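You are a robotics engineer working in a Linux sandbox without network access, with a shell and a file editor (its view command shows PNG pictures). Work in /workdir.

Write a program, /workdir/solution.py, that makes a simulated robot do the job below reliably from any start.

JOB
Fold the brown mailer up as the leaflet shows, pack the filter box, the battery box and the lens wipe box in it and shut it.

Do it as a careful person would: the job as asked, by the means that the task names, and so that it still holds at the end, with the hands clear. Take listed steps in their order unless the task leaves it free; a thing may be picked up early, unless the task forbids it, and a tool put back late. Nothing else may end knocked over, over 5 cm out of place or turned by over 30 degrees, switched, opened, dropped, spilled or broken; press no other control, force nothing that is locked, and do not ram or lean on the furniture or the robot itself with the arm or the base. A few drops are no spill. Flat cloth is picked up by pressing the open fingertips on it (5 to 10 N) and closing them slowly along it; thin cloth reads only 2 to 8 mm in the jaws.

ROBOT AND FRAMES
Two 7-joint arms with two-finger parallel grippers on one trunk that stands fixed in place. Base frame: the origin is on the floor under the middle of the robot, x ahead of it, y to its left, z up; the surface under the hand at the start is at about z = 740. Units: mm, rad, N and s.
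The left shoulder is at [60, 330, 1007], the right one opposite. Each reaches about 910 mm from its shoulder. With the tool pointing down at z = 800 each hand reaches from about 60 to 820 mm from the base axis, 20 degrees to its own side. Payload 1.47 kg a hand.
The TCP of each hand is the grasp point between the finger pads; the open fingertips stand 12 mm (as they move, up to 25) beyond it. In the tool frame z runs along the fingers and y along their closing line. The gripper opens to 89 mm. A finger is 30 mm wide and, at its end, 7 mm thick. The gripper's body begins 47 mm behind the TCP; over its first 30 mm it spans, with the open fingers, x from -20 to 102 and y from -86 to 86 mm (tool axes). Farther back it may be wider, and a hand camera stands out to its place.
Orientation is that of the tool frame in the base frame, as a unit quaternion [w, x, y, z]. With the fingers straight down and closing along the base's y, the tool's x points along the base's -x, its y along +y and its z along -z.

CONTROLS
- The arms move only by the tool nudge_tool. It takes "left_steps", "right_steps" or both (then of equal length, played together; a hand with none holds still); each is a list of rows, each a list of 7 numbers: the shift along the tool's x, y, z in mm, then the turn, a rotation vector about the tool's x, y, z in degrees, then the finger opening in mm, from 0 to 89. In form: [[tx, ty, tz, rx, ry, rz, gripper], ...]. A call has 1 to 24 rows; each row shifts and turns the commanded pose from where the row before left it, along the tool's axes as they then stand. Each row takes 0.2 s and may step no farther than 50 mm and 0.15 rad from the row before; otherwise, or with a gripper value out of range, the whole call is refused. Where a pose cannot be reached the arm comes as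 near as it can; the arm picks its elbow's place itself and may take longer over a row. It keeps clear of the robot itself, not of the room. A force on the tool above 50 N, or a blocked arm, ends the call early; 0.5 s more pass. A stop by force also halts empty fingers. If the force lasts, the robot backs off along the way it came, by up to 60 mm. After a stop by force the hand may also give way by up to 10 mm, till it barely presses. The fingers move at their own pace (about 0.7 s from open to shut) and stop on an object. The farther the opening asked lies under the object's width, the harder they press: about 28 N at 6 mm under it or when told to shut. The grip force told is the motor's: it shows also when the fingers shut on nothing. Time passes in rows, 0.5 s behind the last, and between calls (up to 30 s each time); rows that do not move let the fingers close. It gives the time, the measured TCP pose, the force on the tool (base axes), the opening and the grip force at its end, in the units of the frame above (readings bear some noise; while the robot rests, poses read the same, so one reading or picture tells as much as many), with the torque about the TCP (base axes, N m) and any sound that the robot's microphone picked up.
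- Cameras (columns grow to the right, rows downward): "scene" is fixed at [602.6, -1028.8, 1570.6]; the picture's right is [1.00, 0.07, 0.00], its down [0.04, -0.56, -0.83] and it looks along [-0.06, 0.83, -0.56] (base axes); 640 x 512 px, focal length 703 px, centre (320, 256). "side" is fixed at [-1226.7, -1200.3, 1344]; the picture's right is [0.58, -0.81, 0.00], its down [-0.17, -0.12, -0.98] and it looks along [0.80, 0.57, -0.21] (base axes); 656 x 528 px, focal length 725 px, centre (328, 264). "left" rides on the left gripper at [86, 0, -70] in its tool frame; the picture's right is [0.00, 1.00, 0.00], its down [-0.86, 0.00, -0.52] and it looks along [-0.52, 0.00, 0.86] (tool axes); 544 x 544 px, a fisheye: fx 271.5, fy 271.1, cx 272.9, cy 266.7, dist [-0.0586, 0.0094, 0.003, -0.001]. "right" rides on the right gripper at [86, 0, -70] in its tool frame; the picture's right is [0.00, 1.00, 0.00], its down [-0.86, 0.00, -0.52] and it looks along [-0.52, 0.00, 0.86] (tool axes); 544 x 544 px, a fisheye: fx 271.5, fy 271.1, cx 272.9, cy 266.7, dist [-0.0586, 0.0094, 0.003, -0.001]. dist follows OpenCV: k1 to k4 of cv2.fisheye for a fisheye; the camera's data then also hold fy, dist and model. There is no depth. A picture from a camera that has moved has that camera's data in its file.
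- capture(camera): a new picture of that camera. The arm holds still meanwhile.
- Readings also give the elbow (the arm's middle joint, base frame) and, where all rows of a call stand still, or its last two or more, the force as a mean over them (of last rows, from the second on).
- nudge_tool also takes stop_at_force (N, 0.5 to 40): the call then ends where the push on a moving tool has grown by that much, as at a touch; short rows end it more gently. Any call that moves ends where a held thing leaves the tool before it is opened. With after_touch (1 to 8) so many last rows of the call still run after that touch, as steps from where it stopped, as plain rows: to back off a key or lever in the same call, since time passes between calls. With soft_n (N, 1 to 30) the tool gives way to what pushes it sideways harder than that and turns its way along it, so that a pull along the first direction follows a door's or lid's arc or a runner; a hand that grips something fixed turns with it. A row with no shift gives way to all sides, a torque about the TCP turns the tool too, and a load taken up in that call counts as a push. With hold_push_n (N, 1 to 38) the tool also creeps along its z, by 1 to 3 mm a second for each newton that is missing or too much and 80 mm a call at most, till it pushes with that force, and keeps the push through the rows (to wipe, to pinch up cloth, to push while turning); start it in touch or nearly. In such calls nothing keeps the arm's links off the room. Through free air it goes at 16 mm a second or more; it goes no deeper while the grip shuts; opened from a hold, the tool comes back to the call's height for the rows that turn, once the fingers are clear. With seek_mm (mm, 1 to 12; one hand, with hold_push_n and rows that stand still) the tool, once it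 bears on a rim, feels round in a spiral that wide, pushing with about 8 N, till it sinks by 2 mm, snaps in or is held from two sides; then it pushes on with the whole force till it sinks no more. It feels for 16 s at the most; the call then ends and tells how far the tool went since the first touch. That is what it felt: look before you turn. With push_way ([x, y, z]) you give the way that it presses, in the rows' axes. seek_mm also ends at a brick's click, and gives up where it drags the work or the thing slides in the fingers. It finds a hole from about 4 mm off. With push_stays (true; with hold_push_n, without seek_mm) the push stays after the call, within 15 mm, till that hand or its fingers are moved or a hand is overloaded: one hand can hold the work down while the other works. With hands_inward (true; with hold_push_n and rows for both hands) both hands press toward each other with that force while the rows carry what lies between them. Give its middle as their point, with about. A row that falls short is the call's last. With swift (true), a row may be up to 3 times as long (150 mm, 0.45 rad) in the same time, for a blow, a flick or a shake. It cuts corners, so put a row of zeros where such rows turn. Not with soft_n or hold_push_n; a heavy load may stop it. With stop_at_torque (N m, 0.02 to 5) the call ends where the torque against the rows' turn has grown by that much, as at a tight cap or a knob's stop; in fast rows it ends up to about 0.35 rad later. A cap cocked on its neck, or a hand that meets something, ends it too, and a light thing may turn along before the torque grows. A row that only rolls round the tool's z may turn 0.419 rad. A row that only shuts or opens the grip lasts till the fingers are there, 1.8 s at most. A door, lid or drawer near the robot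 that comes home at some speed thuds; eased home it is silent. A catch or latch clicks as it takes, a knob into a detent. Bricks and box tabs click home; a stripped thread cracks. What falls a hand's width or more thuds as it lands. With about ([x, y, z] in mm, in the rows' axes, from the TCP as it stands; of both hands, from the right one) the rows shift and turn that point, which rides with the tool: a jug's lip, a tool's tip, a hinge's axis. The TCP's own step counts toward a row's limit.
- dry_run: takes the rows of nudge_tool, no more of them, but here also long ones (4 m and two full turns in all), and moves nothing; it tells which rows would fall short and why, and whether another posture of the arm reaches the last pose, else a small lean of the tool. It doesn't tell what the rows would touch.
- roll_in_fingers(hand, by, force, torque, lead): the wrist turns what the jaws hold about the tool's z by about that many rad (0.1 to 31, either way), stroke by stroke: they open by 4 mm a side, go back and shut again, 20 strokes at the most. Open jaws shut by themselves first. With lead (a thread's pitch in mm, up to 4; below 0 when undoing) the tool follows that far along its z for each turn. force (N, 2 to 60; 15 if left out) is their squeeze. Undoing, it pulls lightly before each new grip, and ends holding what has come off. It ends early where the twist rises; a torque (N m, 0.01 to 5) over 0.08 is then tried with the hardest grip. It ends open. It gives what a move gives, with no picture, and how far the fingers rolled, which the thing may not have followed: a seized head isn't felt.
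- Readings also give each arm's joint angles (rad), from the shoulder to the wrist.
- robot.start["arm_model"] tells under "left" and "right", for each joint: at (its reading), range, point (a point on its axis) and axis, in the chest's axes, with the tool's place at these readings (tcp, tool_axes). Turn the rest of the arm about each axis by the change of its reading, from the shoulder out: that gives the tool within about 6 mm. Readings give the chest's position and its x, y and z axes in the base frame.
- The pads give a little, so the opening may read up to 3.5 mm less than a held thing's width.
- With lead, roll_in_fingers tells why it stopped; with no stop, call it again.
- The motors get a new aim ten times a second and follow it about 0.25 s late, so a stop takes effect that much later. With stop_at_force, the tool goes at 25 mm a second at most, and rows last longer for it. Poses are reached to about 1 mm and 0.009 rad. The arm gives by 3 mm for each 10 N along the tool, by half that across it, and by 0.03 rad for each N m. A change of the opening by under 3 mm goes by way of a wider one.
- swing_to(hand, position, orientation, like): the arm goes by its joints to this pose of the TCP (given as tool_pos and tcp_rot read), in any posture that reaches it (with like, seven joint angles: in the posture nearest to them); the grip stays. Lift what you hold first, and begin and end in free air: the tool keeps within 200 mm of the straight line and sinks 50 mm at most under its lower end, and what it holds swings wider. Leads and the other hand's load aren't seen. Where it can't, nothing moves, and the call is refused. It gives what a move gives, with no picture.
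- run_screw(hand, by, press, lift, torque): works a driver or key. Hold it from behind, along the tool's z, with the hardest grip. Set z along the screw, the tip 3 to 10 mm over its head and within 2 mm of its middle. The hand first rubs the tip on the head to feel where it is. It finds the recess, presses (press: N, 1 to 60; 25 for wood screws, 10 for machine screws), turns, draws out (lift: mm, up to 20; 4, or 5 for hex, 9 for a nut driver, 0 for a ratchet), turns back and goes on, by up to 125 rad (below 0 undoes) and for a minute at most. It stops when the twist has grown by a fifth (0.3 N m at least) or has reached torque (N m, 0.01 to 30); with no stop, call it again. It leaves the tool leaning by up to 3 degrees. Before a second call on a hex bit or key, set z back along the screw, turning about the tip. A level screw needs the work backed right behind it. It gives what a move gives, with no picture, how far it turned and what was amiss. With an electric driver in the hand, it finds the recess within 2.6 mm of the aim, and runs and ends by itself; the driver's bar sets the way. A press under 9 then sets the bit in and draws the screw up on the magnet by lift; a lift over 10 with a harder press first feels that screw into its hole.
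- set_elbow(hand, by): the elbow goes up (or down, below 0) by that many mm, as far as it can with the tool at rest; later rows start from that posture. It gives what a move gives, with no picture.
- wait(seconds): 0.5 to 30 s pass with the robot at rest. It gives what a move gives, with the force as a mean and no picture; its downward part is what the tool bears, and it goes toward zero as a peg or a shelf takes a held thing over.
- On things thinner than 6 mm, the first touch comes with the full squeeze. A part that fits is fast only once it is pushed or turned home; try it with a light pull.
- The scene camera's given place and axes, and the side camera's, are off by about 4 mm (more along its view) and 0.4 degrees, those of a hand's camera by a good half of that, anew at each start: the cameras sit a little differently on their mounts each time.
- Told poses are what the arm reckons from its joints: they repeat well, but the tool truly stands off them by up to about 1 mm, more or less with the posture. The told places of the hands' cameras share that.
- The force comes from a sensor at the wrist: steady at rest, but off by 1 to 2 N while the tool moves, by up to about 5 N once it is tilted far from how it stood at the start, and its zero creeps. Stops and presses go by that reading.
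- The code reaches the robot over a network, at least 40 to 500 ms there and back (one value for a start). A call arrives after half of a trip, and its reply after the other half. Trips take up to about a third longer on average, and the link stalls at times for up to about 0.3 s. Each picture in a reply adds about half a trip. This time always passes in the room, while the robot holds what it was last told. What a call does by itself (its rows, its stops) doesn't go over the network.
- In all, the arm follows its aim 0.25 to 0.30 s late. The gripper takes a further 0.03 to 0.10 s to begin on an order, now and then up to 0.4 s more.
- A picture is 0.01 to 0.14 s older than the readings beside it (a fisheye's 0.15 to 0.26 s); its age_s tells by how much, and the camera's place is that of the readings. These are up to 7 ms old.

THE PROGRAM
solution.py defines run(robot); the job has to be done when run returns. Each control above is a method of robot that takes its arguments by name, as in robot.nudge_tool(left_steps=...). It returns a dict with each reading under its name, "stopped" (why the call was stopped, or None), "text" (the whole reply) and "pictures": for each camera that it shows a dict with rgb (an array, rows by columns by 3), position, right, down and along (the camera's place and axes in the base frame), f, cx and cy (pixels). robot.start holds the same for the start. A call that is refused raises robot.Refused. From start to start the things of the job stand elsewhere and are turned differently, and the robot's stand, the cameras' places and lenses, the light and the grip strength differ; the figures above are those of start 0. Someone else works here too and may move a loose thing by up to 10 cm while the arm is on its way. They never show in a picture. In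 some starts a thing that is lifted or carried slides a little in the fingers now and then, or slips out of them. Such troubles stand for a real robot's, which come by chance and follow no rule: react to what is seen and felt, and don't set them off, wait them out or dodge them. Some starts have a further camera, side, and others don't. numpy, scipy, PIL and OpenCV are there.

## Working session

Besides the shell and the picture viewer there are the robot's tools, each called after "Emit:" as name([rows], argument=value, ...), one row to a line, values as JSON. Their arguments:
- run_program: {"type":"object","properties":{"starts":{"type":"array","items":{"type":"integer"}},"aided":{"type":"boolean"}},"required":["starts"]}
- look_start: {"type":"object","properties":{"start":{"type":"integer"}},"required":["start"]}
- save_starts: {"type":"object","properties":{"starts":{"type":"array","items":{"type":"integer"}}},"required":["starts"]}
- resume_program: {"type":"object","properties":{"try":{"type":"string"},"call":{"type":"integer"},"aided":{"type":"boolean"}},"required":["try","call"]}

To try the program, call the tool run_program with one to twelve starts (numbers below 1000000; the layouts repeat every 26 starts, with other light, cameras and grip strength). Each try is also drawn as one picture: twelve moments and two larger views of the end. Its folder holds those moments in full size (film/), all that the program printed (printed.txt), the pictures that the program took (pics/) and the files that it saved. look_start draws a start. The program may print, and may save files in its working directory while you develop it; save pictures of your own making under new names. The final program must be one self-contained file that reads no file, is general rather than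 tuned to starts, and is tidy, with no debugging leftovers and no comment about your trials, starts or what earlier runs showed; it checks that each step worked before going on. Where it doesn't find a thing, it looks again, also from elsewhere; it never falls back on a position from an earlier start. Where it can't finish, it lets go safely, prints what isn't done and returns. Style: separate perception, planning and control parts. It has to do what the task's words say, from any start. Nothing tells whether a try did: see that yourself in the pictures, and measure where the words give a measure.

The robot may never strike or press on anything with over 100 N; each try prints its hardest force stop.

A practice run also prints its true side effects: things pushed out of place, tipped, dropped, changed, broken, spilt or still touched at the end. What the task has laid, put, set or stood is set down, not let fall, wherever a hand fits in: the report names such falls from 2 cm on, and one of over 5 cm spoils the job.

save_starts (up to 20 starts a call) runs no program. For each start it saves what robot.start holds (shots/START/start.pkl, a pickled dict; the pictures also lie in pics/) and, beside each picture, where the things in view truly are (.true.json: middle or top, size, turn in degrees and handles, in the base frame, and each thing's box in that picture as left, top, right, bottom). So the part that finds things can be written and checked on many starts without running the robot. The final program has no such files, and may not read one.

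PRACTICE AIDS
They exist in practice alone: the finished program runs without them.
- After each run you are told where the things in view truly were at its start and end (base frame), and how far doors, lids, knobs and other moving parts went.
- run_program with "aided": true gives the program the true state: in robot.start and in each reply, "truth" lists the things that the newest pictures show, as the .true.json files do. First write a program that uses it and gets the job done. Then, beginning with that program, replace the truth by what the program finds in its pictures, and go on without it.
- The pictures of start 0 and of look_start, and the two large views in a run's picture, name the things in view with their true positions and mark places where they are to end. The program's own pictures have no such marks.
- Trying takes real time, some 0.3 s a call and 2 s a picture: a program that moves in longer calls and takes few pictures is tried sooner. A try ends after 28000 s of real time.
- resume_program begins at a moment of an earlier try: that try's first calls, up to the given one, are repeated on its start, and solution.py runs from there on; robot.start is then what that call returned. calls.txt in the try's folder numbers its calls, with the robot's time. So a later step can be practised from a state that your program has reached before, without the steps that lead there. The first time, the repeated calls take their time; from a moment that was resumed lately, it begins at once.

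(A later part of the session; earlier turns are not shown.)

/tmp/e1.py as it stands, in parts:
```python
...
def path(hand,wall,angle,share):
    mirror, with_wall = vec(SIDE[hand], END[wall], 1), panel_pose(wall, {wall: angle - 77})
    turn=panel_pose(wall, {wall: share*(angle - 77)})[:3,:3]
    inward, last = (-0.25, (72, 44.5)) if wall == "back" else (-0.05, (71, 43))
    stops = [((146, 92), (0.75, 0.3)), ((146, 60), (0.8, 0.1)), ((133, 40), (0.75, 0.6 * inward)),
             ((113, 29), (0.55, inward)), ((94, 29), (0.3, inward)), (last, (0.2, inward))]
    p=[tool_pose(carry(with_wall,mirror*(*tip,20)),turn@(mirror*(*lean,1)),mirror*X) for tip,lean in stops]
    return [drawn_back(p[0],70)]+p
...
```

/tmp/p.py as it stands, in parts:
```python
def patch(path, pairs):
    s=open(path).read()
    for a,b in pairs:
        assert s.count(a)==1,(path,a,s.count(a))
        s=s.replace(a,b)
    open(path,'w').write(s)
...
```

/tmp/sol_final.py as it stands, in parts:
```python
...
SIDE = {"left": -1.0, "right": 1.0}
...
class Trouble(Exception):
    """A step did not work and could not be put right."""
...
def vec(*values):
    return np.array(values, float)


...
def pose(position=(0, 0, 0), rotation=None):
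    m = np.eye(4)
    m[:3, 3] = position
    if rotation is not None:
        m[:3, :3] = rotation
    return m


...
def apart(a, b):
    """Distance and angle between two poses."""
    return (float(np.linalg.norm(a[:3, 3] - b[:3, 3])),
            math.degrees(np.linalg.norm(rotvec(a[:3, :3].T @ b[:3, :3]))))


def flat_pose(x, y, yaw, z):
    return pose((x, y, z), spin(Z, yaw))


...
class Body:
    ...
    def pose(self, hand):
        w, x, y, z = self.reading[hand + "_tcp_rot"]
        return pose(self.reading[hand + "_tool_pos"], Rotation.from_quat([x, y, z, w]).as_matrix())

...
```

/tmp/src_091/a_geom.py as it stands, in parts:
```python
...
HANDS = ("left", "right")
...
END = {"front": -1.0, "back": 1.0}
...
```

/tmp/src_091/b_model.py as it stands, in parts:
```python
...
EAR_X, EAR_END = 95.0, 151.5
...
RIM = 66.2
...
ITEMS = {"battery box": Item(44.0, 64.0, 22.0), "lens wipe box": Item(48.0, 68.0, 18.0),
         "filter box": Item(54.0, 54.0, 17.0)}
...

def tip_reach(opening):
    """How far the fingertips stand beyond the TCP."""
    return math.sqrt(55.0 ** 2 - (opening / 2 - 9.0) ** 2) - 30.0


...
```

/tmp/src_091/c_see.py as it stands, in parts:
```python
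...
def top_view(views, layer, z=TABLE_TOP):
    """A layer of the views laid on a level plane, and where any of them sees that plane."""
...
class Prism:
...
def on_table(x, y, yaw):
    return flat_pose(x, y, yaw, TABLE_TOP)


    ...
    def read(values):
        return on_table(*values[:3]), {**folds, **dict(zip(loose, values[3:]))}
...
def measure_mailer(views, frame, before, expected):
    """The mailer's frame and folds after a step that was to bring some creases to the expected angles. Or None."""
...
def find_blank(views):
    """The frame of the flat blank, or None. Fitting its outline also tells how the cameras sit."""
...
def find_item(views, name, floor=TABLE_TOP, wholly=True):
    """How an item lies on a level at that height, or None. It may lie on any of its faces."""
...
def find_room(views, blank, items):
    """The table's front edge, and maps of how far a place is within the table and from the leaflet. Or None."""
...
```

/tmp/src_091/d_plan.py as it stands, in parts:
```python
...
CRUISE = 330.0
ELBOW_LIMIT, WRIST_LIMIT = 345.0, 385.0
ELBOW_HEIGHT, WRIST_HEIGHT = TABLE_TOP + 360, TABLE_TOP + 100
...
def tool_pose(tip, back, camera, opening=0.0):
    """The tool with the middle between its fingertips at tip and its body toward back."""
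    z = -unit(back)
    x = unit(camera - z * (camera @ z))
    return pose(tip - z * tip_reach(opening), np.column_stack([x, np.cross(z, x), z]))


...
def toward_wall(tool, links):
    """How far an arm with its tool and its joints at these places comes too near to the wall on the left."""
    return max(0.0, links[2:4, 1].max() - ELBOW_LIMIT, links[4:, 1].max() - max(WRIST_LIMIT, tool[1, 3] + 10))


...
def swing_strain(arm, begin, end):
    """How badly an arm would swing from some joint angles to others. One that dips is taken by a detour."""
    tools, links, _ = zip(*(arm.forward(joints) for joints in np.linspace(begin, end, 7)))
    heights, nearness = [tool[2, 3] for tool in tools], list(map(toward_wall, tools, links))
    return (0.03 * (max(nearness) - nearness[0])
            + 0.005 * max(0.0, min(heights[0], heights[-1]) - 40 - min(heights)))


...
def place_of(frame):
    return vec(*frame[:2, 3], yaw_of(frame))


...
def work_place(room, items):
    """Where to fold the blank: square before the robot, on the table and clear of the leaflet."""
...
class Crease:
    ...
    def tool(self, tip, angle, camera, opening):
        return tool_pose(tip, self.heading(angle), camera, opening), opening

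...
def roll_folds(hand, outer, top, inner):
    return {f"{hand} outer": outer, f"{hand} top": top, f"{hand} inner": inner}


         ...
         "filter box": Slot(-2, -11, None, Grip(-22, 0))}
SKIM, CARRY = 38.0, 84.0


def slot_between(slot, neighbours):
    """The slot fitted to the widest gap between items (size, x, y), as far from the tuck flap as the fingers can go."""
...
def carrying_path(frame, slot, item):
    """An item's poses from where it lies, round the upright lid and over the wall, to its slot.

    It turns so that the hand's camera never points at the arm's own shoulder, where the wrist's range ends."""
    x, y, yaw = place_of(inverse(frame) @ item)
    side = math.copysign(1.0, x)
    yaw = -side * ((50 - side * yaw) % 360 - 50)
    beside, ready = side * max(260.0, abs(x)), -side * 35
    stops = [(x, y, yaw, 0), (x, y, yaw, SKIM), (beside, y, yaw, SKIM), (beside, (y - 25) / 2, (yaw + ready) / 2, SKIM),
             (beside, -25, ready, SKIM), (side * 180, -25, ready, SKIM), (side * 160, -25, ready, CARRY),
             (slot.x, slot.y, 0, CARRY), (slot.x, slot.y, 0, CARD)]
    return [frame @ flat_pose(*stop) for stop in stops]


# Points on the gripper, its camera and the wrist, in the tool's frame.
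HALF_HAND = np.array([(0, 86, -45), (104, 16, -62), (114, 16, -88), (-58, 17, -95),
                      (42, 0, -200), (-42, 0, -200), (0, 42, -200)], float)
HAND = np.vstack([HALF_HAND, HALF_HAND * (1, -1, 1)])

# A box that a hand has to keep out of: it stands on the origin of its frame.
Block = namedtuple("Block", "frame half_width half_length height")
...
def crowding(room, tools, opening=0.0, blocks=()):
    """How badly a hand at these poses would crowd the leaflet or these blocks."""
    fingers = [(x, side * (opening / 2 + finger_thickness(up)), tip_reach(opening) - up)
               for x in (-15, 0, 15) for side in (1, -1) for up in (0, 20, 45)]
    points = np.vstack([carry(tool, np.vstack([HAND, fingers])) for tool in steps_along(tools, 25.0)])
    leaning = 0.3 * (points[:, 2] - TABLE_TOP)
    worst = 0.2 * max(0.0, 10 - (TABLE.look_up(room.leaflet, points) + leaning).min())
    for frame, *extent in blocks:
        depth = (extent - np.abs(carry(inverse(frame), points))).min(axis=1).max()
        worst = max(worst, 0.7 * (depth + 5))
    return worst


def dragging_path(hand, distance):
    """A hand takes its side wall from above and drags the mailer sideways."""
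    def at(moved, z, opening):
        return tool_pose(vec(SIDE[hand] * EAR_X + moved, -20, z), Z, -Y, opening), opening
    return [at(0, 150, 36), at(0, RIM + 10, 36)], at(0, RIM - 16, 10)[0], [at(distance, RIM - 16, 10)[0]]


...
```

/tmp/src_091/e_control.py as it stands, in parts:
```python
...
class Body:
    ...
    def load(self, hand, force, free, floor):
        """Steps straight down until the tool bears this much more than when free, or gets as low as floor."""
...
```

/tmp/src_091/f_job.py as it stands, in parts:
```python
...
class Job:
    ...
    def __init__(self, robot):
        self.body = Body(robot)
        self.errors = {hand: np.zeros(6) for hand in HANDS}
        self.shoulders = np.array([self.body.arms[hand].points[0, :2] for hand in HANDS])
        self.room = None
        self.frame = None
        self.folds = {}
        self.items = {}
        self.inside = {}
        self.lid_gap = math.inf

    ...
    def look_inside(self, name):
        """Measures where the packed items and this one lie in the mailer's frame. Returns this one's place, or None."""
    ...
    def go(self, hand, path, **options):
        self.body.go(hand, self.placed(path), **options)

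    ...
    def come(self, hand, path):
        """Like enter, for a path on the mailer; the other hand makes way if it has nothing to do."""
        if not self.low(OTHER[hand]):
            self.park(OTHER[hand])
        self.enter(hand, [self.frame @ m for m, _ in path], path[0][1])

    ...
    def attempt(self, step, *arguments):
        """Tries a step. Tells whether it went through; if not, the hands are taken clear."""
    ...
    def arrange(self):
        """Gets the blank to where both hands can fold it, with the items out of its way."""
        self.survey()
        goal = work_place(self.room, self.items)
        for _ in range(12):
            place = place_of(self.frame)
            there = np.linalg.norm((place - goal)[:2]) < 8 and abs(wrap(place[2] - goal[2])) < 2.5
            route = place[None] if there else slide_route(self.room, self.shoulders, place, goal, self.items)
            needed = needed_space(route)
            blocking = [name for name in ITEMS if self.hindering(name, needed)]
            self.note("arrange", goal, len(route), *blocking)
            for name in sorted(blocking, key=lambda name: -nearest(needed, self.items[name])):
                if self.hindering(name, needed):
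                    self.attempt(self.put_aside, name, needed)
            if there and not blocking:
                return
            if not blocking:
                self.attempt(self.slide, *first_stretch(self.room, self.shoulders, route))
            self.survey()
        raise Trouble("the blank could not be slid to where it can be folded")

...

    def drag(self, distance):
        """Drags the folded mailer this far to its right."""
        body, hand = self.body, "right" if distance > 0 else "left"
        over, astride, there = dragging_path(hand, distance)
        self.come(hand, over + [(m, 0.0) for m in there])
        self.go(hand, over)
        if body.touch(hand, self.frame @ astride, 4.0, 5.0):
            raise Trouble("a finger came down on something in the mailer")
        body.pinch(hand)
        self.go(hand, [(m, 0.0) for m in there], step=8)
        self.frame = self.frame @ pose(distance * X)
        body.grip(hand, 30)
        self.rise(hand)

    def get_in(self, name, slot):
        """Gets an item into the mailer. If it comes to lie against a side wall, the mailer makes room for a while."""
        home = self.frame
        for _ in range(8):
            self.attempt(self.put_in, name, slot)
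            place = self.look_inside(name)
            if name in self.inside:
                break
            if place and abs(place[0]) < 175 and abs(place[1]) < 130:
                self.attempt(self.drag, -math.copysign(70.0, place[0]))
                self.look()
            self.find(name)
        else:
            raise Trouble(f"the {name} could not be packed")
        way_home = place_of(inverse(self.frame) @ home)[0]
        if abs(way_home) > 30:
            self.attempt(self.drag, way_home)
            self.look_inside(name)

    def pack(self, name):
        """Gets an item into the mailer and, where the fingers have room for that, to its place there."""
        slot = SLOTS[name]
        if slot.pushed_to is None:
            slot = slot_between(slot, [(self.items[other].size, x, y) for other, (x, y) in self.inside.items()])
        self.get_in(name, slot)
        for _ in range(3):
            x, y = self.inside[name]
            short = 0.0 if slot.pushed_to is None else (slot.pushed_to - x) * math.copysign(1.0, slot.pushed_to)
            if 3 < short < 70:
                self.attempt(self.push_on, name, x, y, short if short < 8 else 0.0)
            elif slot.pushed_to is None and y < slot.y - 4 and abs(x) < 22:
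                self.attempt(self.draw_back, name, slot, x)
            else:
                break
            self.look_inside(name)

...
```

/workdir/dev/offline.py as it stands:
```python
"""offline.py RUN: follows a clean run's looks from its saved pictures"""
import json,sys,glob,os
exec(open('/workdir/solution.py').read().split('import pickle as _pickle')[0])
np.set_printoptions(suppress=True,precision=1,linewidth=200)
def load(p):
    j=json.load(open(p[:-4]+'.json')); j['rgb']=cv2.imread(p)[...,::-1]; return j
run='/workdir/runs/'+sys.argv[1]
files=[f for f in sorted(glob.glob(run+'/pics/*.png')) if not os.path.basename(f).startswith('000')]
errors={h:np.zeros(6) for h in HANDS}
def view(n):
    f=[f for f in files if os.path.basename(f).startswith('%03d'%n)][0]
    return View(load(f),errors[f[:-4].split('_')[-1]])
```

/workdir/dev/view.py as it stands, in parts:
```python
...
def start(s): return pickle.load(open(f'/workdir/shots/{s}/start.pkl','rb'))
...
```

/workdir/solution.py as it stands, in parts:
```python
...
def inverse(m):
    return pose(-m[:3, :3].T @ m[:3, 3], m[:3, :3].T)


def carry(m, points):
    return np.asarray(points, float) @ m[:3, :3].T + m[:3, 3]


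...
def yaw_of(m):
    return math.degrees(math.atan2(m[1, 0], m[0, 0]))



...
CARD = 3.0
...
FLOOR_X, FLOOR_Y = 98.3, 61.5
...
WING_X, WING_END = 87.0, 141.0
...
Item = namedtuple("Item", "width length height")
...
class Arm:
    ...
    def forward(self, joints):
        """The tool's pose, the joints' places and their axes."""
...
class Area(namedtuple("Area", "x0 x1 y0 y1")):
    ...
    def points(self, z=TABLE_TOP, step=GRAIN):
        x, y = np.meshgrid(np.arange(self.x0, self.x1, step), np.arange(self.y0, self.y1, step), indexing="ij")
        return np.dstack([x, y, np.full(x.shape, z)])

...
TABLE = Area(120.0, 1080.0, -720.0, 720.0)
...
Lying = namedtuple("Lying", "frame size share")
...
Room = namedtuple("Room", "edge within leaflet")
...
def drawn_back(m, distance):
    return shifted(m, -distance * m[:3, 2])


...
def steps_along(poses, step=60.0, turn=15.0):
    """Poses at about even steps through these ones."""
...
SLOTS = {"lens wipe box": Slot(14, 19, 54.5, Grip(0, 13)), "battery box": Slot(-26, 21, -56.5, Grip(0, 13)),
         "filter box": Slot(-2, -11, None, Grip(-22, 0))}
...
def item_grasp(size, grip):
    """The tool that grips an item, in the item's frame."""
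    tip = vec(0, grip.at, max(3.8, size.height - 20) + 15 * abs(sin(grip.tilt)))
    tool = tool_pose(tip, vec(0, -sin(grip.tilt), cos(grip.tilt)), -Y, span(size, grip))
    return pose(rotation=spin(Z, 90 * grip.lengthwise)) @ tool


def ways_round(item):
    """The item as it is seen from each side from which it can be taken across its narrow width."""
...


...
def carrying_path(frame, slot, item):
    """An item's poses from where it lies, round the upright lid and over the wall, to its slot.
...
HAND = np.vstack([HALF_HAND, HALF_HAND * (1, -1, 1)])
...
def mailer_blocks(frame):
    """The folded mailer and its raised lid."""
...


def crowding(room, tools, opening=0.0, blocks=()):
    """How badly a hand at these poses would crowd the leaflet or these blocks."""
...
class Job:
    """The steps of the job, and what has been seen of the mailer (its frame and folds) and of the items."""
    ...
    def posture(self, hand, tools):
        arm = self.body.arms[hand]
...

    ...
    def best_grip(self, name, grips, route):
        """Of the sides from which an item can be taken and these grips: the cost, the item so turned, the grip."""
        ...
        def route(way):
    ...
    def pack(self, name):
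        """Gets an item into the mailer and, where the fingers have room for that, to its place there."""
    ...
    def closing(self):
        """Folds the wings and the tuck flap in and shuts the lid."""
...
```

View /tmp/m3.png

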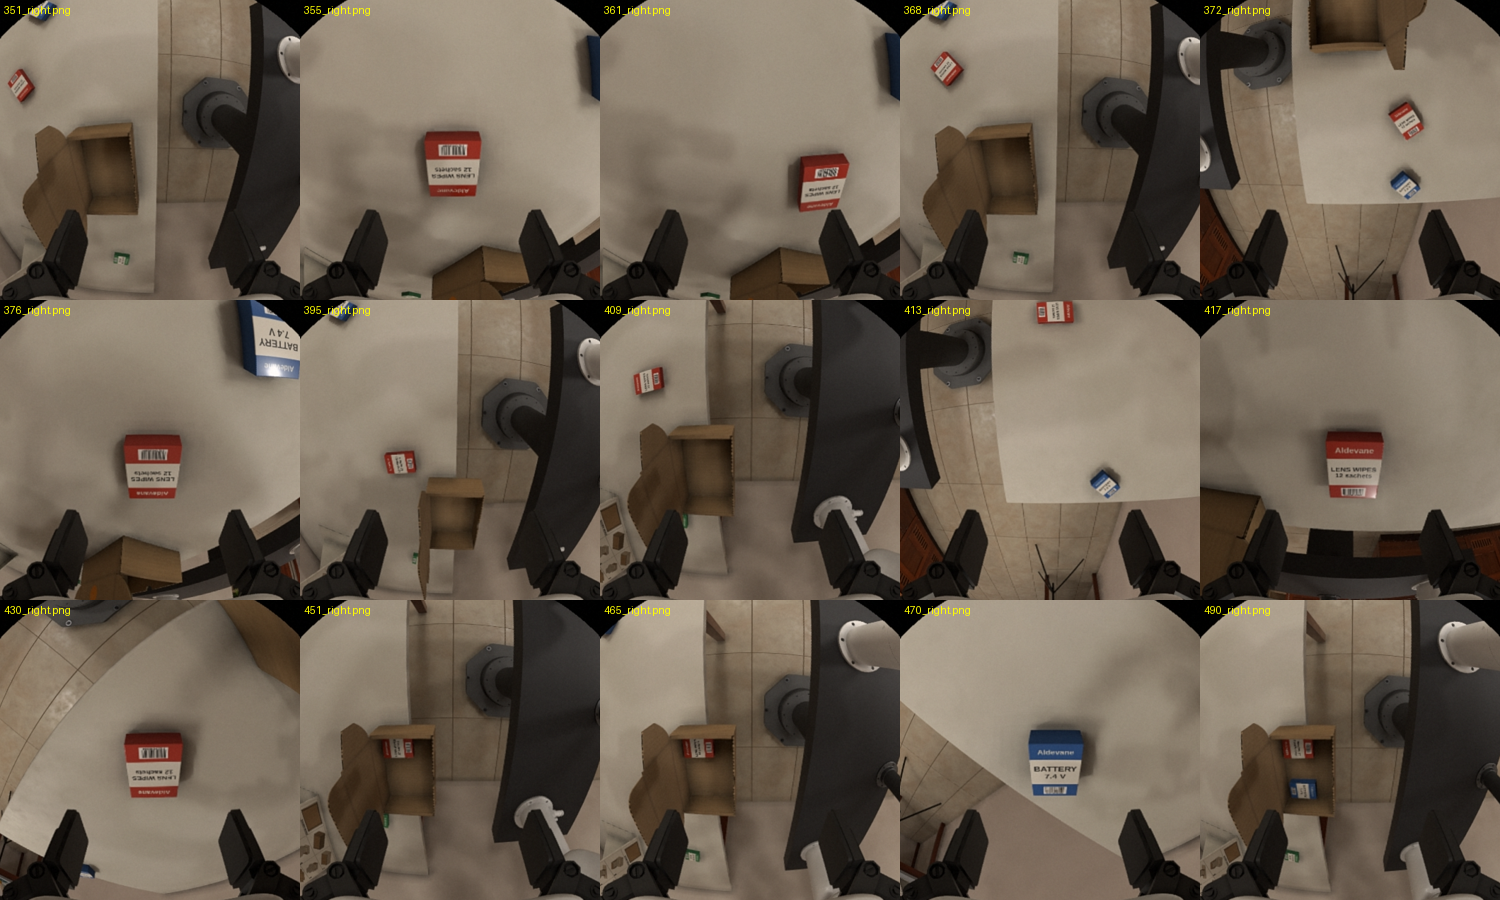

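```bash
cd /workdir && sed -n 300,343p runs/093_start223/calls.txt | awk '{printf "%s %s %s; ",$1,$2,substr($4,1,5)}'; echo; cat > /tmp/o1.py <<'E'
import sys
sys.argv=['x','093_start223']
exec(open('/workdir/dev/offline.py').read())
ns=[int(os.path.basename(f)[:3]) for f in files]
vs=[view(n) for n in ns[:4]]
fr=find_blank(vs); items={n:find_item(vs,n) for n in ITEMS}; room=find_room(vs,fr,items.values()); print('edge',room.edge, place_of(fr))
folds={'front':88,'back':88,'lid':0,**roll_folds('left',90,90,90),**roll_folds('right',90,90,90),**{f'{h} {w} ear':90 for h in HANDS for w in END}}
frame=on_table(505,-30,-87)
for a in (350,367,394,408,450,464,489,509):
    v=[view(a),view(a+1)]
    r=measure_mailer(v,frame,folds,{})
    if r: frame,folds=r
    it=find_item(v,'lens wipe box')
    print(a,r and place_of(frame),{k:round(folds[k]) for k in ('front','back','lid')},'red',it and (place_of(it.frame),it.size,round(it.share,2)))
for a in (355,361,376,417,430):
    v=view(a); it=find_item([v],'lens wipe box'); print(a,'cam',v.lens.place,v.lens.axes[1],it and place_of(it.frame))
E
python3 /tmp/o1.py
```

```text
300 798.5 captu; 301 798.8 captu; 302 807.8 swing; 303 810.4 swing; 304 812.3 nudge; 305 812.5 captu; 306 813.8 nudge; 307 816.9 nudge; 308 818.0 nudge; 309 819.3 nudge; 310 820.5 nudge; 311 820.7 captu; 312 822.0 nudge; 313 824.1 nudge; 314 826.5 swing; 315 831.7 swing; 316 831.9 captu; 317 832.2 captu; 318 838.0 swing; 319 843.0 swing; 320 843.2 captu; 321 843.5 captu; 322 847.2 swing; 323 851.4 swing; 324 853.5 nudge; 325 853.7 captu; 326 855.3 nudge; 327 858.5 nudge; 328 860.3 nudge; 329 865.4 nudge; 330 870.6 nudge; 331 872.3 nudge; 332 873.5 nudge; 333 874.6 nudge; 334 875.9 nudge; 335 877.2 nudge; 336 878.7 nudge; 337 879.9 nudge; 338 882.0 nudge; 339 888.0 swing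; 340 893.4 swing; 341 895.1 nudge; 342 895.3 captu; 343 895.6 captu; 
edge 400.0 [561.   43.5 -84.2]
350 [509.8 -28.2 -87.8] {'front': 89, 'back': 88, 'lid': 1} red (array([ 717.3, -252.1,   32.4]), Item(width=48.0, length=68.0, height=18.0), 0.9)
367 [509.4 -28.3 -88. ] {'front': 89, 'back': 88, 'lid': 1} red (array([ 637.3, -274.2,   38.4]), Item(width=48.0, length=68.0, height=18.0), 0.9)
394 [403.8 103.1 -91.6] {'front': 89, 'back': 88, 'lid': 3} red (array([527.7, -42. ,  93. ]), Item(width=48.0, length=68.0, height=18.0), 0.63)
408 [406.3 173.  -91.5] {'front': 89, 'back': 88, 'lid': 4} red (array([527.4, -42. ,  93.1]), Item(width=48.0, length=68.0, height=18.0), 0.77)
450 [406.7 172.7 -91.5] {'front': 89, 'back': 87, 'lid': 4} red (array([426.4, 116.5,  90.2]), Item(width=48.0, length=68.0, height=18.0), 0.53)
464 None {'front': 89, 'back': 87, 'lid': 4} red (array([420.1, -80.3,  89.7]), Item(width=48.0, length=68.0, height=18.0), 0.59)
489 None {'front': 89, 'back': 87, 'lid': 4} red (array([420.5, -80.1,  89.9]), Item(width=48.0, length=68.0, height=18.0), 0.59)
509 None {'front': 89, 'back': 87, 'lid': 4} red None
355 cam [ 773.8 -348.3  893.2] [-0.4  0.6  0.7] [ 713.2 -252.8   32.2]
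361 cam [ 771.  -348.9  894.7] [-0.4  0.6  0.7] None
376 cam [ 712.  -369.1  887.9] [-0.4  0.6  0.7] [ 633.7 -272.    38.5]
417 cam [638.5 -35.  893.2] [-0.8 -0.1  0.7] [525.1 -44.   93.3]
430 cam [396.8  18.3 887.8] [ 0.5 -0.5  0.7] [491.5 -59.6  50.7]
```

```bash
cd /workdir && cat > /tmp/o2.py <<'E'
exec(open('/workdir/solution.py').read())
np.set_printoptions(suppress=True,precision=1,linewidth=200)
frame=on_table(509.4,-28.3,-88)
name='lens wipe box'; item=Lying(on_table(633.7,-272,38.5),ITEMS[name],1); slot=SLOTS[name]
room=Room(400,np.full(TABLE.points().shape[:2],500.),np.full(TABLE.points().shape[:2],500.))
for way in ways_round(item):
    tools=[m@item_grasp(item.size,slot.grip) for m in carrying_path(frame,slot,way)]
    nearby=[drawn_back(tools[0],150)]+tools[:5]
    print('yaw',round(yaw_of(way)),'crowding as planned',round(crowding(room,nearby,74,mailer_blocks(frame)),2))
    for t in steps_along(tools[:5],5,2):
        p=carry(inverse(frame)@t,HAND)
        hit=p[(abs(p[:,0])<WING_END+3)&(abs(p[:,1]-FLOOR_Y)<6)&(p[:,2]<250)]
        if len(hit): print('   in the lid plane:',hit.round(0).tolist())
E
python3 /tmp/o2.py
grep -n "" runs/093_start215/printed.txt; ls runs/093_start215/pics/*.png | xargs -n1 basename | tr '\n' ' ' | sed 's/.png//g; s/_left/L/g; s/_right/R/g'; echo; awk '{printf "%s %s %s; ",$1,$2,substr($4,1,2)}' runs/093_start215/calls.txt | cut -c5400-7200
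```

```text
yaw 38 crowding as planned 0.0
   in the lid plane: [[144.0, 61.0, 105.0], [129.0, 67.0, 128.0]]
   in the lid plane: [[128.0, 61.0, 128.0]]
   in the lid plane: [[131.0, 62.0, 128.0]]
   in the lid plane: [[130.0, 56.0, 128.0]]
yaw -142 crowding as planned 5.21
   in the lid plane: [[142.0, 57.0, 67.0]]
   in the lid plane: [[142.0, 57.0, 71.0]]
   in the lid plane: [[142.0, 57.0, 76.0]]
   in the lid plane: [[142.0, 57.0, 81.0]]
   in the lid plane: [[142.0, 57.0, 86.0]]
   in the lid plane: [[142.0, 57.0, 90.0]]
   in the lid plane: [[142.0, 57.0, 95.0]]
   in the lid plane: [[142.0, 57.0, 100.0]]
   in the lid plane: [[142.0, 57.0, 105.0]]
1:Trying again: the filter box is not where it was.
2:Trying again: a swing was stopped: stopped (left hand): the force on the tool passed its limit at 53 N (the readings are from after the stop); the commanded pose is now the measured one.
3:The mailer is folded, packed and shut.
000L 000R 000_scene 000_side 004L 005R 010L 011R 017L 034L 035R 040L 041R 063L 064R 068L 069R 105L 106R 140L 141R 169L 170R 197L 198R 228L 229R 258L 259R 304L 305R 348L 349R 353R 374L 375R 380R 400L 401R 405L 411L 416L 417R 421L 422R 427L 428R 431L 432R 436L 451L 452R 486L 487R 518L 519R 531L 532R 
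2 sw; 395 1101.7 sw; 396 1103.1 nu; 397 1103.4 ca; 398 1103.9 ca; 399 1109.8 sw; 400 1115.1 sw; 401 1117.3 nu; 402 1119.6 nu; 403 1125.0 nu; 404 1130.3 nu; 405 1131.7 nu; 406 1134.9 nu; 407 1140.2 sw; 408 1144.2 nu; 409 1147.1 nu; 410 1148.3 nu; 411 1151.3 nu; 412 1154.1 sw; 413 1156.3 nu; 414 1158.3 nu; 415 1159.9 nu; 416 1161.6 nu; 417 1164.9 nu; 418 1170.8 wa; 419 1172.2 nu; 420 1175.6 nu; 421 1181.5 wa; 422 1183.5 nu; 423 1184.7 nu; 424 1188.5 nu; 425 1190.1 nu; 426 1192.6 nu; 427 1194.5 sw; 428 1198.6 sw; 429 1200.4 nu; 430 1200.7 ca; 431 1201.2 ca; 432 1207.5 sw; 433 1209.3 sw; 434 1211.6 nu; 435 1213.6 nu; 436 1215.3 nu; 437 1216.9 nu; 438 1222.6 sw; 439 1224.6 nu; 440 1226.9 nu; 441 1228.6 nu; 442 1230.2 nu; 443 1231.8 nu; 444 1232.8 nu; 445 1233.8 nu; 446 1235.5 nu; 447 1236.9 nu; 448 1238.9 nu; 449 1240.8 nu; 450 1242.1 nu; 451 1243.2 nu; 452 1244.7 nu; 453 1246.2 nu; 454 1253.0 wa; 455 1255.3 nu; 456 1256.9 nu; 457 1259.2 nu; 458 1261.1 sw; 459 1263.0 sw; 460 1265.0 nu; 461 1265.4 ca; 462 1265.9 ca; 463 1271.8 sw; 464 1278.0 sw; 465 1280.3 nu; 466 1283.9 sw; 467 1286.9 nu; 468 1290.3 nu; 469 1293.0 nu; 470 1294.7 nu; 471 1300.6 sw; 472 1303.8 sw; 473 1305.4 nu; 474 1305.8 ca; 475 1306.4 ca; 
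```

```bash
cd /workdir && awk '{printf "%s %s %s; ",$1,$2,substr($4,1,2)}' runs/093_start215/calls.txt | grep -o '35[0-9] 9.*' | cut -c1-620; echo; python3 - <<'E'
import glob,os,json
from PIL import Image,ImageDraw
d='runs/093_start215/pics/'
ns=['400_left','405_left','411_left','416_left','417_right','421_left']
W=Image.new('RGB',(3*380,2*380))
for j,n in enumerate(ns):
    im=Image.open(d+n+'.png').resize((380,380)); ImageDraw.Draw(im).text((4,4),n,fill=(255,255,0)); W.paste(im,(380*(j%3),380*(j//3)))
    k=json.load(open(d+n+'.json')); print(n,[round(v) for v in k['position']],[round(v,2) for v in k['along']])
W.save('/tmp/m4.png')
E
```

```text
350 980.9 sw; 351 987.3 sw; 352 989.4 nu; 353 989.8 ca; 354 991.6 nu; 355 994.9 nu; 356 996.1 nu; 357 997.5 nu; 358 999.3 nu; 359 999.6 ca; 360 1001.0 nu; 361 1003.3 nu; 362 1008.8 sw; 363 1015.1 sw; 364 1015.4 ca; 365 1015.9 ca; 366 1021.9 sw; 367 1027.1 sw; 368 1027.4 ca; 369 1027.9 ca; 370 1032.1 sw; 371 1036.7 sw; 372 1042.2 sw; 373 1044.5 sw; 374 1044.8 ca; 375 1045.3 ca; 376 1051.3 sw; 377 1056.4 sw; 378 1056.8 ca; 379 1057.3 ca; 380 1061.4 sw; 381 1064.0 sw; 382 1066.1 nu; 383 1066.5 ca; 384 1068.2 nu; 385 1071.5 nu; 386 1073.4 nu; 387 1077.1 nu; 388 1080.5 nu; 389 1082.3 nu; 390 1084.8 nu; 391 1086.0 nu; 

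400_left [407, 183, 1132] [-0.0, -0.52, -0.86]
405_left [426, 289, 906] [0.4, 0.33, -0.85]
411_left [427, 288, 906] [0.4, 0.34, -0.85]
416_left [407, 183, 1132] [-0.0, -0.52, -0.86]
417_right [408, -239, 1134] [0.0, 0.52, -0.86]
421_left [520, 174, 1132] [0.0, 0.52, -0.86]
```

View /tmp/m4.png

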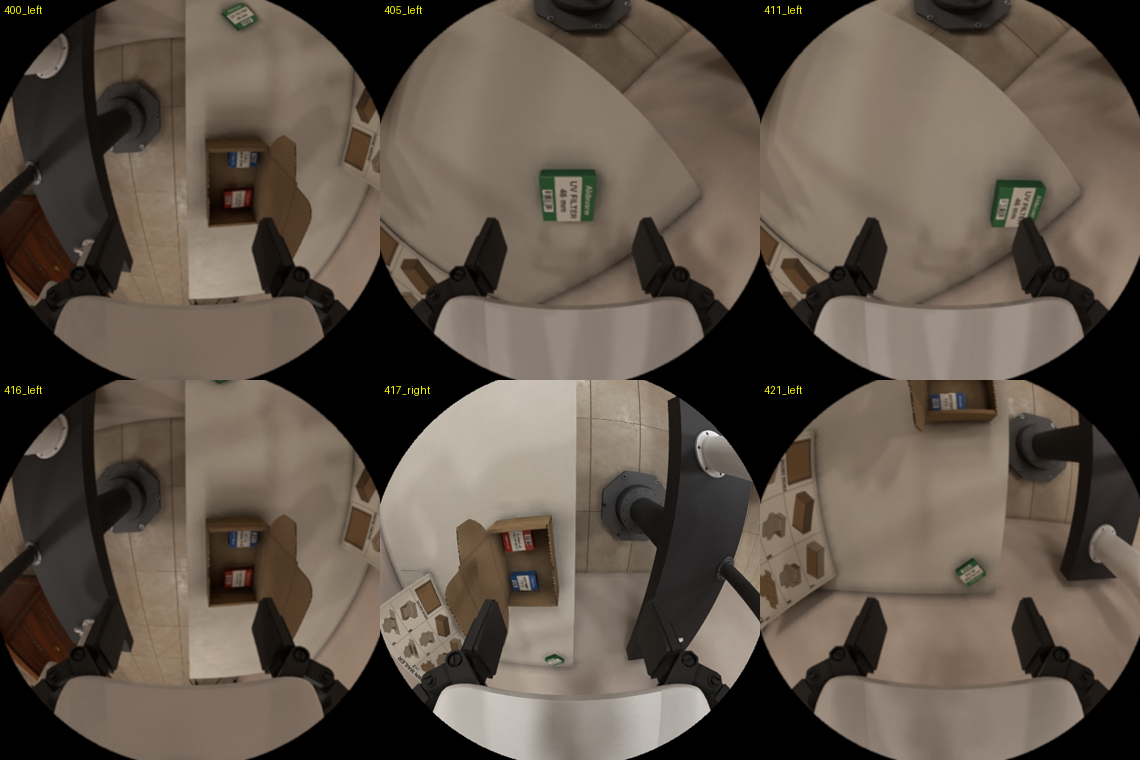

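```bash
cd /workdir && cat > /tmp/o3.py <<'E'
import sys
sys.argv=['x','093_start215']
exec(open('/workdir/dev/offline.py').read())
import pickle
ns=[int(os.path.basename(f)[:3]) for f in files]
vs=[view(n) for n in ns[:4]]
fr=find_blank(vs); items={n:find_item(vs,n) for n in ITEMS}; room=find_room(vs,fr,items.values()); print('edge',room.edge)
for a in ([405],[421,422],[431,432],[436]):
    v=[view(n) for n in a]; it=find_item(v,'filter box'); print(a,it and place_of(it.frame),'cam',v[0].lens.place,v[0].lens.axes[2])
v=view(421)
g,seen=top_view([v],lambda view: np.log(view.rgb[...,1]))
row=g[(int((600-120)/4)):(int((700-120)/4))].mean(0); ys=TABLE.points()[0,:,1]
print([(int(y),round(float(r),2)) for y,r in zip(ys,row) if 430<y<560][::2])
frame=on_table(507,-29,-87); it=find_item([view(421),view(422)],'filter box'); slot=SLOTS['filter box']
for way in ways_round(it):
    tools=[m@item_grasp(it.size,slot.grip) for m in carrying_path(frame,slot,way)]
    print(round(yaw_of(way)),'hand max y',round(carry(tools[0],HAND)[:,1].max()))
E
python3 /tmp/o3.py; cat dev/build.sh; grep -n "def crowding" -A14 src/d_plan.py | head -3; cat /tmp/p.py
```

```text
edge 400.0
[405] [509.  356.5  39.8] cam [425.5 288.7 906.1] [ 0.4  0.3 -0.9]
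[421, 422] [469.7 424.8  38.7] cam [ 520.2  174.4 1132.3] [ 0.   0.5 -0.9]
[431, 432] [469.8 424.6  38.7] cam [ 520.   175.  1132.5] [ 0.   0.5 -0.9]
[436] [470.6 423.7  39. ] cam [385.2 357.4 905.3] [ 0.4  0.3 -0.9]
[(432, -0.01), (440, -0.01), (448, -0.01), (456, -0.02), (464, -0.05), (472, -0.09), (480, -0.14), (488, -0.21), (496, -0.28), (504, -0.28), (512, -0.19), (520, -0.12), (528, -0.07), (536, -0.05), (544, -0.02), (552, -0.0)]
39 hand max y 463
129 hand max y 522
-141 hand max y 541
-51 hand max y 478
#!/bin/bash
# build.sh [experiment]  -> solution.py   (no argument: the clean program, notes stripped)
cd /workdir
if [ -z "$1" ]; then cat src/[a-z]_*.py | grep -v "self\.note(" > solution.py; else cat src/[a-z]_*.py dev/hook.py dev/$1.py > solution.py; fi
python3 -c "compile(open('/workdir/solution.py').read(),'s','exec')"
539:def crowding(room, tools, opening=0.0, blocks=()):
540-    """How badly a hand at these poses would crowd the leaflet or these blocks."""
541-    fingers = [(x, side * (opening / 2 + finger_thickness(up)), tip_reach(opening) - up)
def patch(path, pairs):
    s=open(path).read()
    for a,b in pairs:
        assert s.count(a)==1,(path,a,s.count(a))
        s=s.replace(a,b)
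    open(path,'w').write(s)
def between(path,a,b,new):
    s=open(path).read(); assert s.count(a)==1 and s.count(b)==1,(a,b,s.count(a),s.count(b))
    i,j=s.index(a),s.index(b); assert i<j
    open(path,'w').write(s[:i]+new+s[j:])
```

```bash
cd /workdir && cat > /tmp/e.py <<'E'
import sys; sys.path.insert(0,'/tmp')
from p import *
P='/workdir/src/d_plan.py'; J='/workdir/src/f_job.py'; M='/workdir/src/b_model.py'
hand='''# Points on the gripper, its camera and the wrist, in the tool's frame.
HALF_HAND = np.array([(0, 86, -45), (104, 16, -62), (114, 16, -88), (-58, 17, -95),
                      (42, 0, -200), (-42, 0, -200), (0, 42, -200)], float)
HAND = np.vstack([HALF_HAND, HALF_HAND * (1, -1, 1)])

'''
patch(P,[(hand,''),
("beside, ready = side * max(260.0, abs(x)), -side * 35","beside, ready = side * max(TURNING_ROOM, abs(x)), -side * 35"),
("SKIM, CARRY = 38.0, 84.0\n","SKIM, CARRY = 38.0, 84.0\n# How far from the mailer's middle a hand can turn without its camera meeting the lid's wing.\nTURNING_ROOM = 300.0\n"),
("for tool in steps_along(tools, 25.0)])","for tool in steps_along(tools, 12.0, 5.0)])"),
("ELBOW_LIMIT, WRIST_LIMIT = 345.0, 385.0","ELBOW_LIMIT, WRIST_LIMIT, HAND_LIMIT = 345.0, 385.0, 450.0"),
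("    return max(0.0, links[2:4, 1].max() - ELBOW_LIMIT, links[4:, 1].max() - max(WRIST_LIMIT, tool[1, 3] + 10))",
 "    return max(0.0, links[2:4, 1].max() - ELBOW_LIMIT, links[4:, 1].max() - max(WRIST_LIMIT, tool[1, 3] + 10),\n"
 "               2 * (carry(tool, HAND)[:, 1].max() - max(HAND_LIMIT, tool[1, 3] + 65)))"),
("np.linspace(begin, end, 7)))","np.linspace(begin, end, 11)))"),
('''def dragging_path(hand, distance):
    """A hand takes its side wall from above and drags the mailer sideways."""
    def at(moved, z, opening):
        return tool_pose(vec(SIDE[hand] * EAR_X + moved, -20, z), Z, -Y, opening), opening
    return [at(0, 150, 36), at(0, RIM + 10, 36)], at(0, RIM - 16, 10)[0], [at(distance, RIM - 16, 10)[0]]
''','''def dragging_path(hand, goal):
    """A hand takes its side wall from above and drags the mailer until its frame lies at the goal."""
    def at(z, opening):
        return tool_pose(vec(SIDE[hand] * EAR_X, -20, z), Z, -Y, opening), opening
    astride = at(RIM - 16, 10)[0]
    return [at(150, 36), at(RIM + 10, 36)], astride, [(goal @ astride, 0.0)]
''')])
patch(M,[("def tip_reach(opening):",hand+"\ndef tip_reach(opening):")])
patch(J,[('''    def drag(self, distance):
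        """Drags the folded mailer this far to its right."""
        body, hand = self.body, "right" if distance > 0 else "left"
        over, astride, there = dragging_path(hand, distance)
        self.come(hand, over + [(m, 0.0) for m in there])
''','''    def drag(self, goal):
        """Drags the folded mailer to another frame."""
        body, hand = self.body, "right" if goal[1, 3] < self.frame[1, 3] else "left"
        over, astride, there = dragging_path(hand, inverse(self.frame) @ goal)
        self.come(hand, over + there)
'''),
('''        self.go(hand, [(m, 0.0) for m in there], step=8)
        self.frame = self.frame @ pose(distance * X)
''','''        self.go(hand, there, step=8, turn=3)
        self.frame = goal
'''),
('''        home = self.frame
        for _ in range(8):''','''        for _ in range(8):'''),
('''                break
            if place and abs''','''                return
            if place and abs'''),
("self.attempt(self.drag, -math.copysign(70.0, place[0]))","self.attempt(self.drag, self.frame @ pose(-math.copysign(70.0, place[0]) * X))"),
('''        else:
            raise Trouble(f"the {name} could not be packed")
        way_home = place_of(inverse(self.frame) @ home)[0]
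        if abs(way_home) > 30:
            self.attempt(self.drag, way_home)
            self.look_inside(name)
''','''        raise Trouble(f"the {name} could not be packed")

    def bring_home(self, name):
        """Drags the mailer back to its work place if it has left that. The named item lies in it."""
        for _ in range(3):
            distance, angle = apart(self.frame, self.home)
            if distance < 35 and angle < 12:
                return
            self.attempt(self.drag, self.home)
            self.look_inside(name)
'''),
('''        self.get_in(name, slot)
        for _ in range(3):
''','''        self.get_in(name, slot)
        for _ in range(3):
            self.bring_home(name)
'''),
("        self.frame = None\n","        self.home = None\n        self.frame = None\n"),
("        goal = work_place(self.room, self.items)\n","        goal = work_place(self.room, self.items)\n        self.home = on_table(*goal)\n"),
])
E
python3 /tmp/e.py && dev/build.sh && python3 /tmp/lint.py; awk 'length>120' solution.py; grep -n -B4 -A8 "^HALF_HAND" solution.py | head -30; grep -n -A24 "def pack(self" src/f_job.py
cat > /tmp/o4.py <<'E'
import sys
exec(open(sys.argv[1]).read())
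frame=on_table(500,-20,-90)
room=Room(300,np.full(TABLE.points().shape[:2],500.),np.full(TABLE.points().shape[:2],500.))
rng=np.random.default_rng(0); n=bad=free=0
for _ in range(500):
    name=rng.choice(list(ITEMS)); s=1 if name!='filter box' else -1
    item=Lying(frame@flat_pose(s*rng.uniform(200,420),rng.uniform(-120,200),rng.uniform(-180,180),0),ITEMS[name],1); slot=SLOTS[name]
    for way in ways_round(item):
        tools=[m@item_grasp(item.size,slot.grip) for m in carrying_path(frame,slot,way)]
        n+=1
        if crowding(room,[drawn_back(tools[0],150)]+tools[:5],74,mailer_blocks(frame))>1: continue
        free+=1
        p=np.vstack([carry(inverse(frame)@t,HAND) for t in steps_along(tools[:8],3,1.5)])
        bad+=bool(((abs(p[:,0])<WING_END)&(abs(p[:,1]-FLOOR_Y)<6)&(p[:,2]<250)).any())
print(sys.argv[1],'routes',n,'passed as clear',free,'of these meet the lid',bad)
E
python3 /tmp/o4.py /tmp/sol_final.py; python3 /tmp/o4.py solution.py
```

```text
unused def run
no doc: ['pose', 'run', 'misses', 'cost', 'views', 'place_clear_of', 'push', 'fold_ear']
180-    return panel_pose(parent, folds) @ about(vec(*point, MID), axis, folds.get(name, 0.0))
181-
182-
183-# Points on the gripper, its camera and the wrist, in the tool's frame.
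184:HALF_HAND = np.array([(0, 86, -45), (104, 16, -62), (114, 16, -88), (-58, 17, -95),
185-                      (42, 0, -200), (-42, 0, -200), (0, 42, -200)], float)
186-HAND = np.vstack([HALF_HAND, HALF_HAND * (1, -1, 1)])
187-
188-
189-def tip_reach(opening):
190-    """How far the fingertips stand beyond the TCP."""
191-    return math.sqrt(55.0 ** 2 - (opening / 2 - 9.0) ** 2) - 30.0
192-
392:    def pack(self, name):
393-        """Gets an item into the mailer and, where the fingers have room for that, to its place there."""
394-        slot = SLOTS[name]
395-        if slot.pushed_to is None:
396-            slot = slot_between(slot, [(self.items[other].size, x, y) for other, (x, y) in self.inside.items()])
397-        self.get_in(name, slot)
398-        for _ in range(3):
399-            self.bring_home(name)
400-            x, y = self.inside[name]
401-            short = 0.0 if slot.pushed_to is None else (slot.pushed_to - x) * math.copysign(1.0, slot.pushed_to)
402-            if 3 < short < 70:
403-                self.attempt(self.push_on, name, x, y, short if short < 8 else 0.0)
404-            elif slot.pushed_to is None and y < slot.y - 4 and abs(x) < 22:
405-                self.attempt(self.draw_back, name, slot, x)
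406-            else:
407-                break
408-            self.look_inside(name)
409-
410-    # Folding
411-
412-    def hold(self, hand, spot, force=24.0):
413-        """Presses the mailer on the table with the shut fingers."""
414-        self.come(hand, [(spot, 0.0)])
415-        self.go(hand, [(shifted(spot, 100 * Z), 0.0), (shifted(spot, 6 * Z), 0.0)])
416-        if not self.body.touch(hand, self.frame @ shifted(spot, -6 * Z)):
/tmp/sol_final.py routes 1332 passed as clear 1138 of these meet the lid 18
solution.py routes 1332 passed as clear 1286 of these meet the lid 0
```

```bash
cd /workdir && cat > /tmp/mk.py <<'E'
import sys,pickle,zlib,base64
states={}
for key,runname,look,itemviews,inside in (
   ('a','093_start223',367,[371,372,367,368],{}),('b','093_start223',408,[412,413,408,409],{}),
   ('c','093_start215',416,[421,422],{'lens wipe box':(54.5,19),'battery box':(-56.5,21)})):
    sys.argv=['x',runname]
    exec(open('/workdir/dev/offline.py').read())
    ns=[int(os.path.basename(f)[:3]) for f in files]
    vs=[view(n) for n in ns[:4]]
    fr=find_blank(vs); items={n:find_item(vs,n) for n in ITEMS}; room=find_room(vs,fr,items.values())
    home=work_place(room,items)
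    folds={'front':88,'back':88,'lid':0,**roll_folds('left',90,90,90),**roll_folds('right',90,90,90),**{f'{h} {w} ear':90 for h in HANDS for w in END}}
    frame,folds=measure_mailer([view(look),view(look+1)],on_table(405,170,-91) if key=='b' else on_table(505,-30,-87),folds,{})
    for n in ITEMS:
        if n in inside: items[n]=Lying(frame@flat_pose(*inside[n],0,CARD),ITEMS[n],1)
        else: items[n]=find_item([view(k) for k in itemviews],n) or items[n]
    print(key,home,place_of(frame),{n:place_of(i.frame) for n,i in items.items()})
    states[key]=dict(room=(room.edge,room.within.astype(np.int16).tolist(),room.leaflet.astype(np.int16).tolist()),home=home.tolist(),frame=frame.tolist(),folds={k:float(v) for k,v in folds.items()},
        items={n:(i.frame.tolist(),tuple(i.size)) for n,i in items.items()},inside=inside,errors={h:e.tolist() for h,e in errors.items()})
blob=base64.b64encode(zlib.compress(pickle.dumps(states))).decode()
open('/tmp/resume_tail.py','w').write('''
def run(robot):
    import pickle,zlib,base64
    s=pickle.loads(zlib.decompress(base64.b64decode(%r)))
    t=robot.start["time"]; key="c" if t>1000 else "b" if t>900 else "a"; s=s[key]
    job=Job(robot)
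    job.room=Room(s["room"][0],np.array(s["room"][1],float),np.array(s["room"][2],float))
    job.home=on_table(*s["home"]); job.frame=np.array(s["frame"]); job.folds=s["folds"]; job.inside=dict(s["inside"])
    job.items={n:Lying(np.array(f),Item(*z),1) for n,(f,z) in s["items"].items()}
    job.errors={h:np.array(e) for h,e in s["errors"].items()}
    if key=="c":
        global HAND_LIMIT
        for HAND_LIMIT in (9999.0,450.0):
            slot=SLOTS["filter box"]; route=lambda way: carrying_path(job.frame,slot,way)
            cost,way,grip=job.best_grip("filter box",[slot.grip],route)
            joints,_=job.posture("left",[m@item_grasp(ITEMS["filter box"],grip) for m in route(way)])
            arm=job.body.arms["left"]
            print("limit",HAND_LIMIT,"cost",round(cost,2),"yaw",round(yaw_of(way)),"hand y along swing",
                  [round(carry(arm.forward(j)[0],HAND)[:,1].max()) for j in np.linspace(job.body.joints("left"),joints,13)])
    for name in SLOTS:
        if name not in job.inside:
            job.pack(name); print(name,np.round(job.inside[name]),np.round(place_of(job.frame)))
    if key=="b": job.closing(); print("shut",job.lid_gap)
'''%blob)
E
python3 /tmp/mk.py && cp solution.py /tmp/sol_094.py && cat /tmp/resume_tail.py >> solution.py
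```

```text
a [508. -20. -90.] [509.4 -28.3 -88. ] {'battery box': array([ 654.1, -435.7,   47.9]), 'lens wipe box': array([ 637. , -274.6,   38.6]), 'filter box': array([519.3, 347.8,  77.9])}
b [508. -20. -90.] [406.3 173.  -91.5] {'battery box': array([ 653.7, -435.5,   49.9]), 'lens wipe box': array([526.9, -42. ,  93.4]), 'filter box': array([518.6, 347.9,  78.3])}
c [508. -20. -90.] [507.6 -28.1 -86.8] {'battery box': array([525.4,  29.5, -86.8]), 'lens wipe box': array([529.6, -81.5, -86.8]), 'filter box': array([469.7, 424.8,  38.7])}
```

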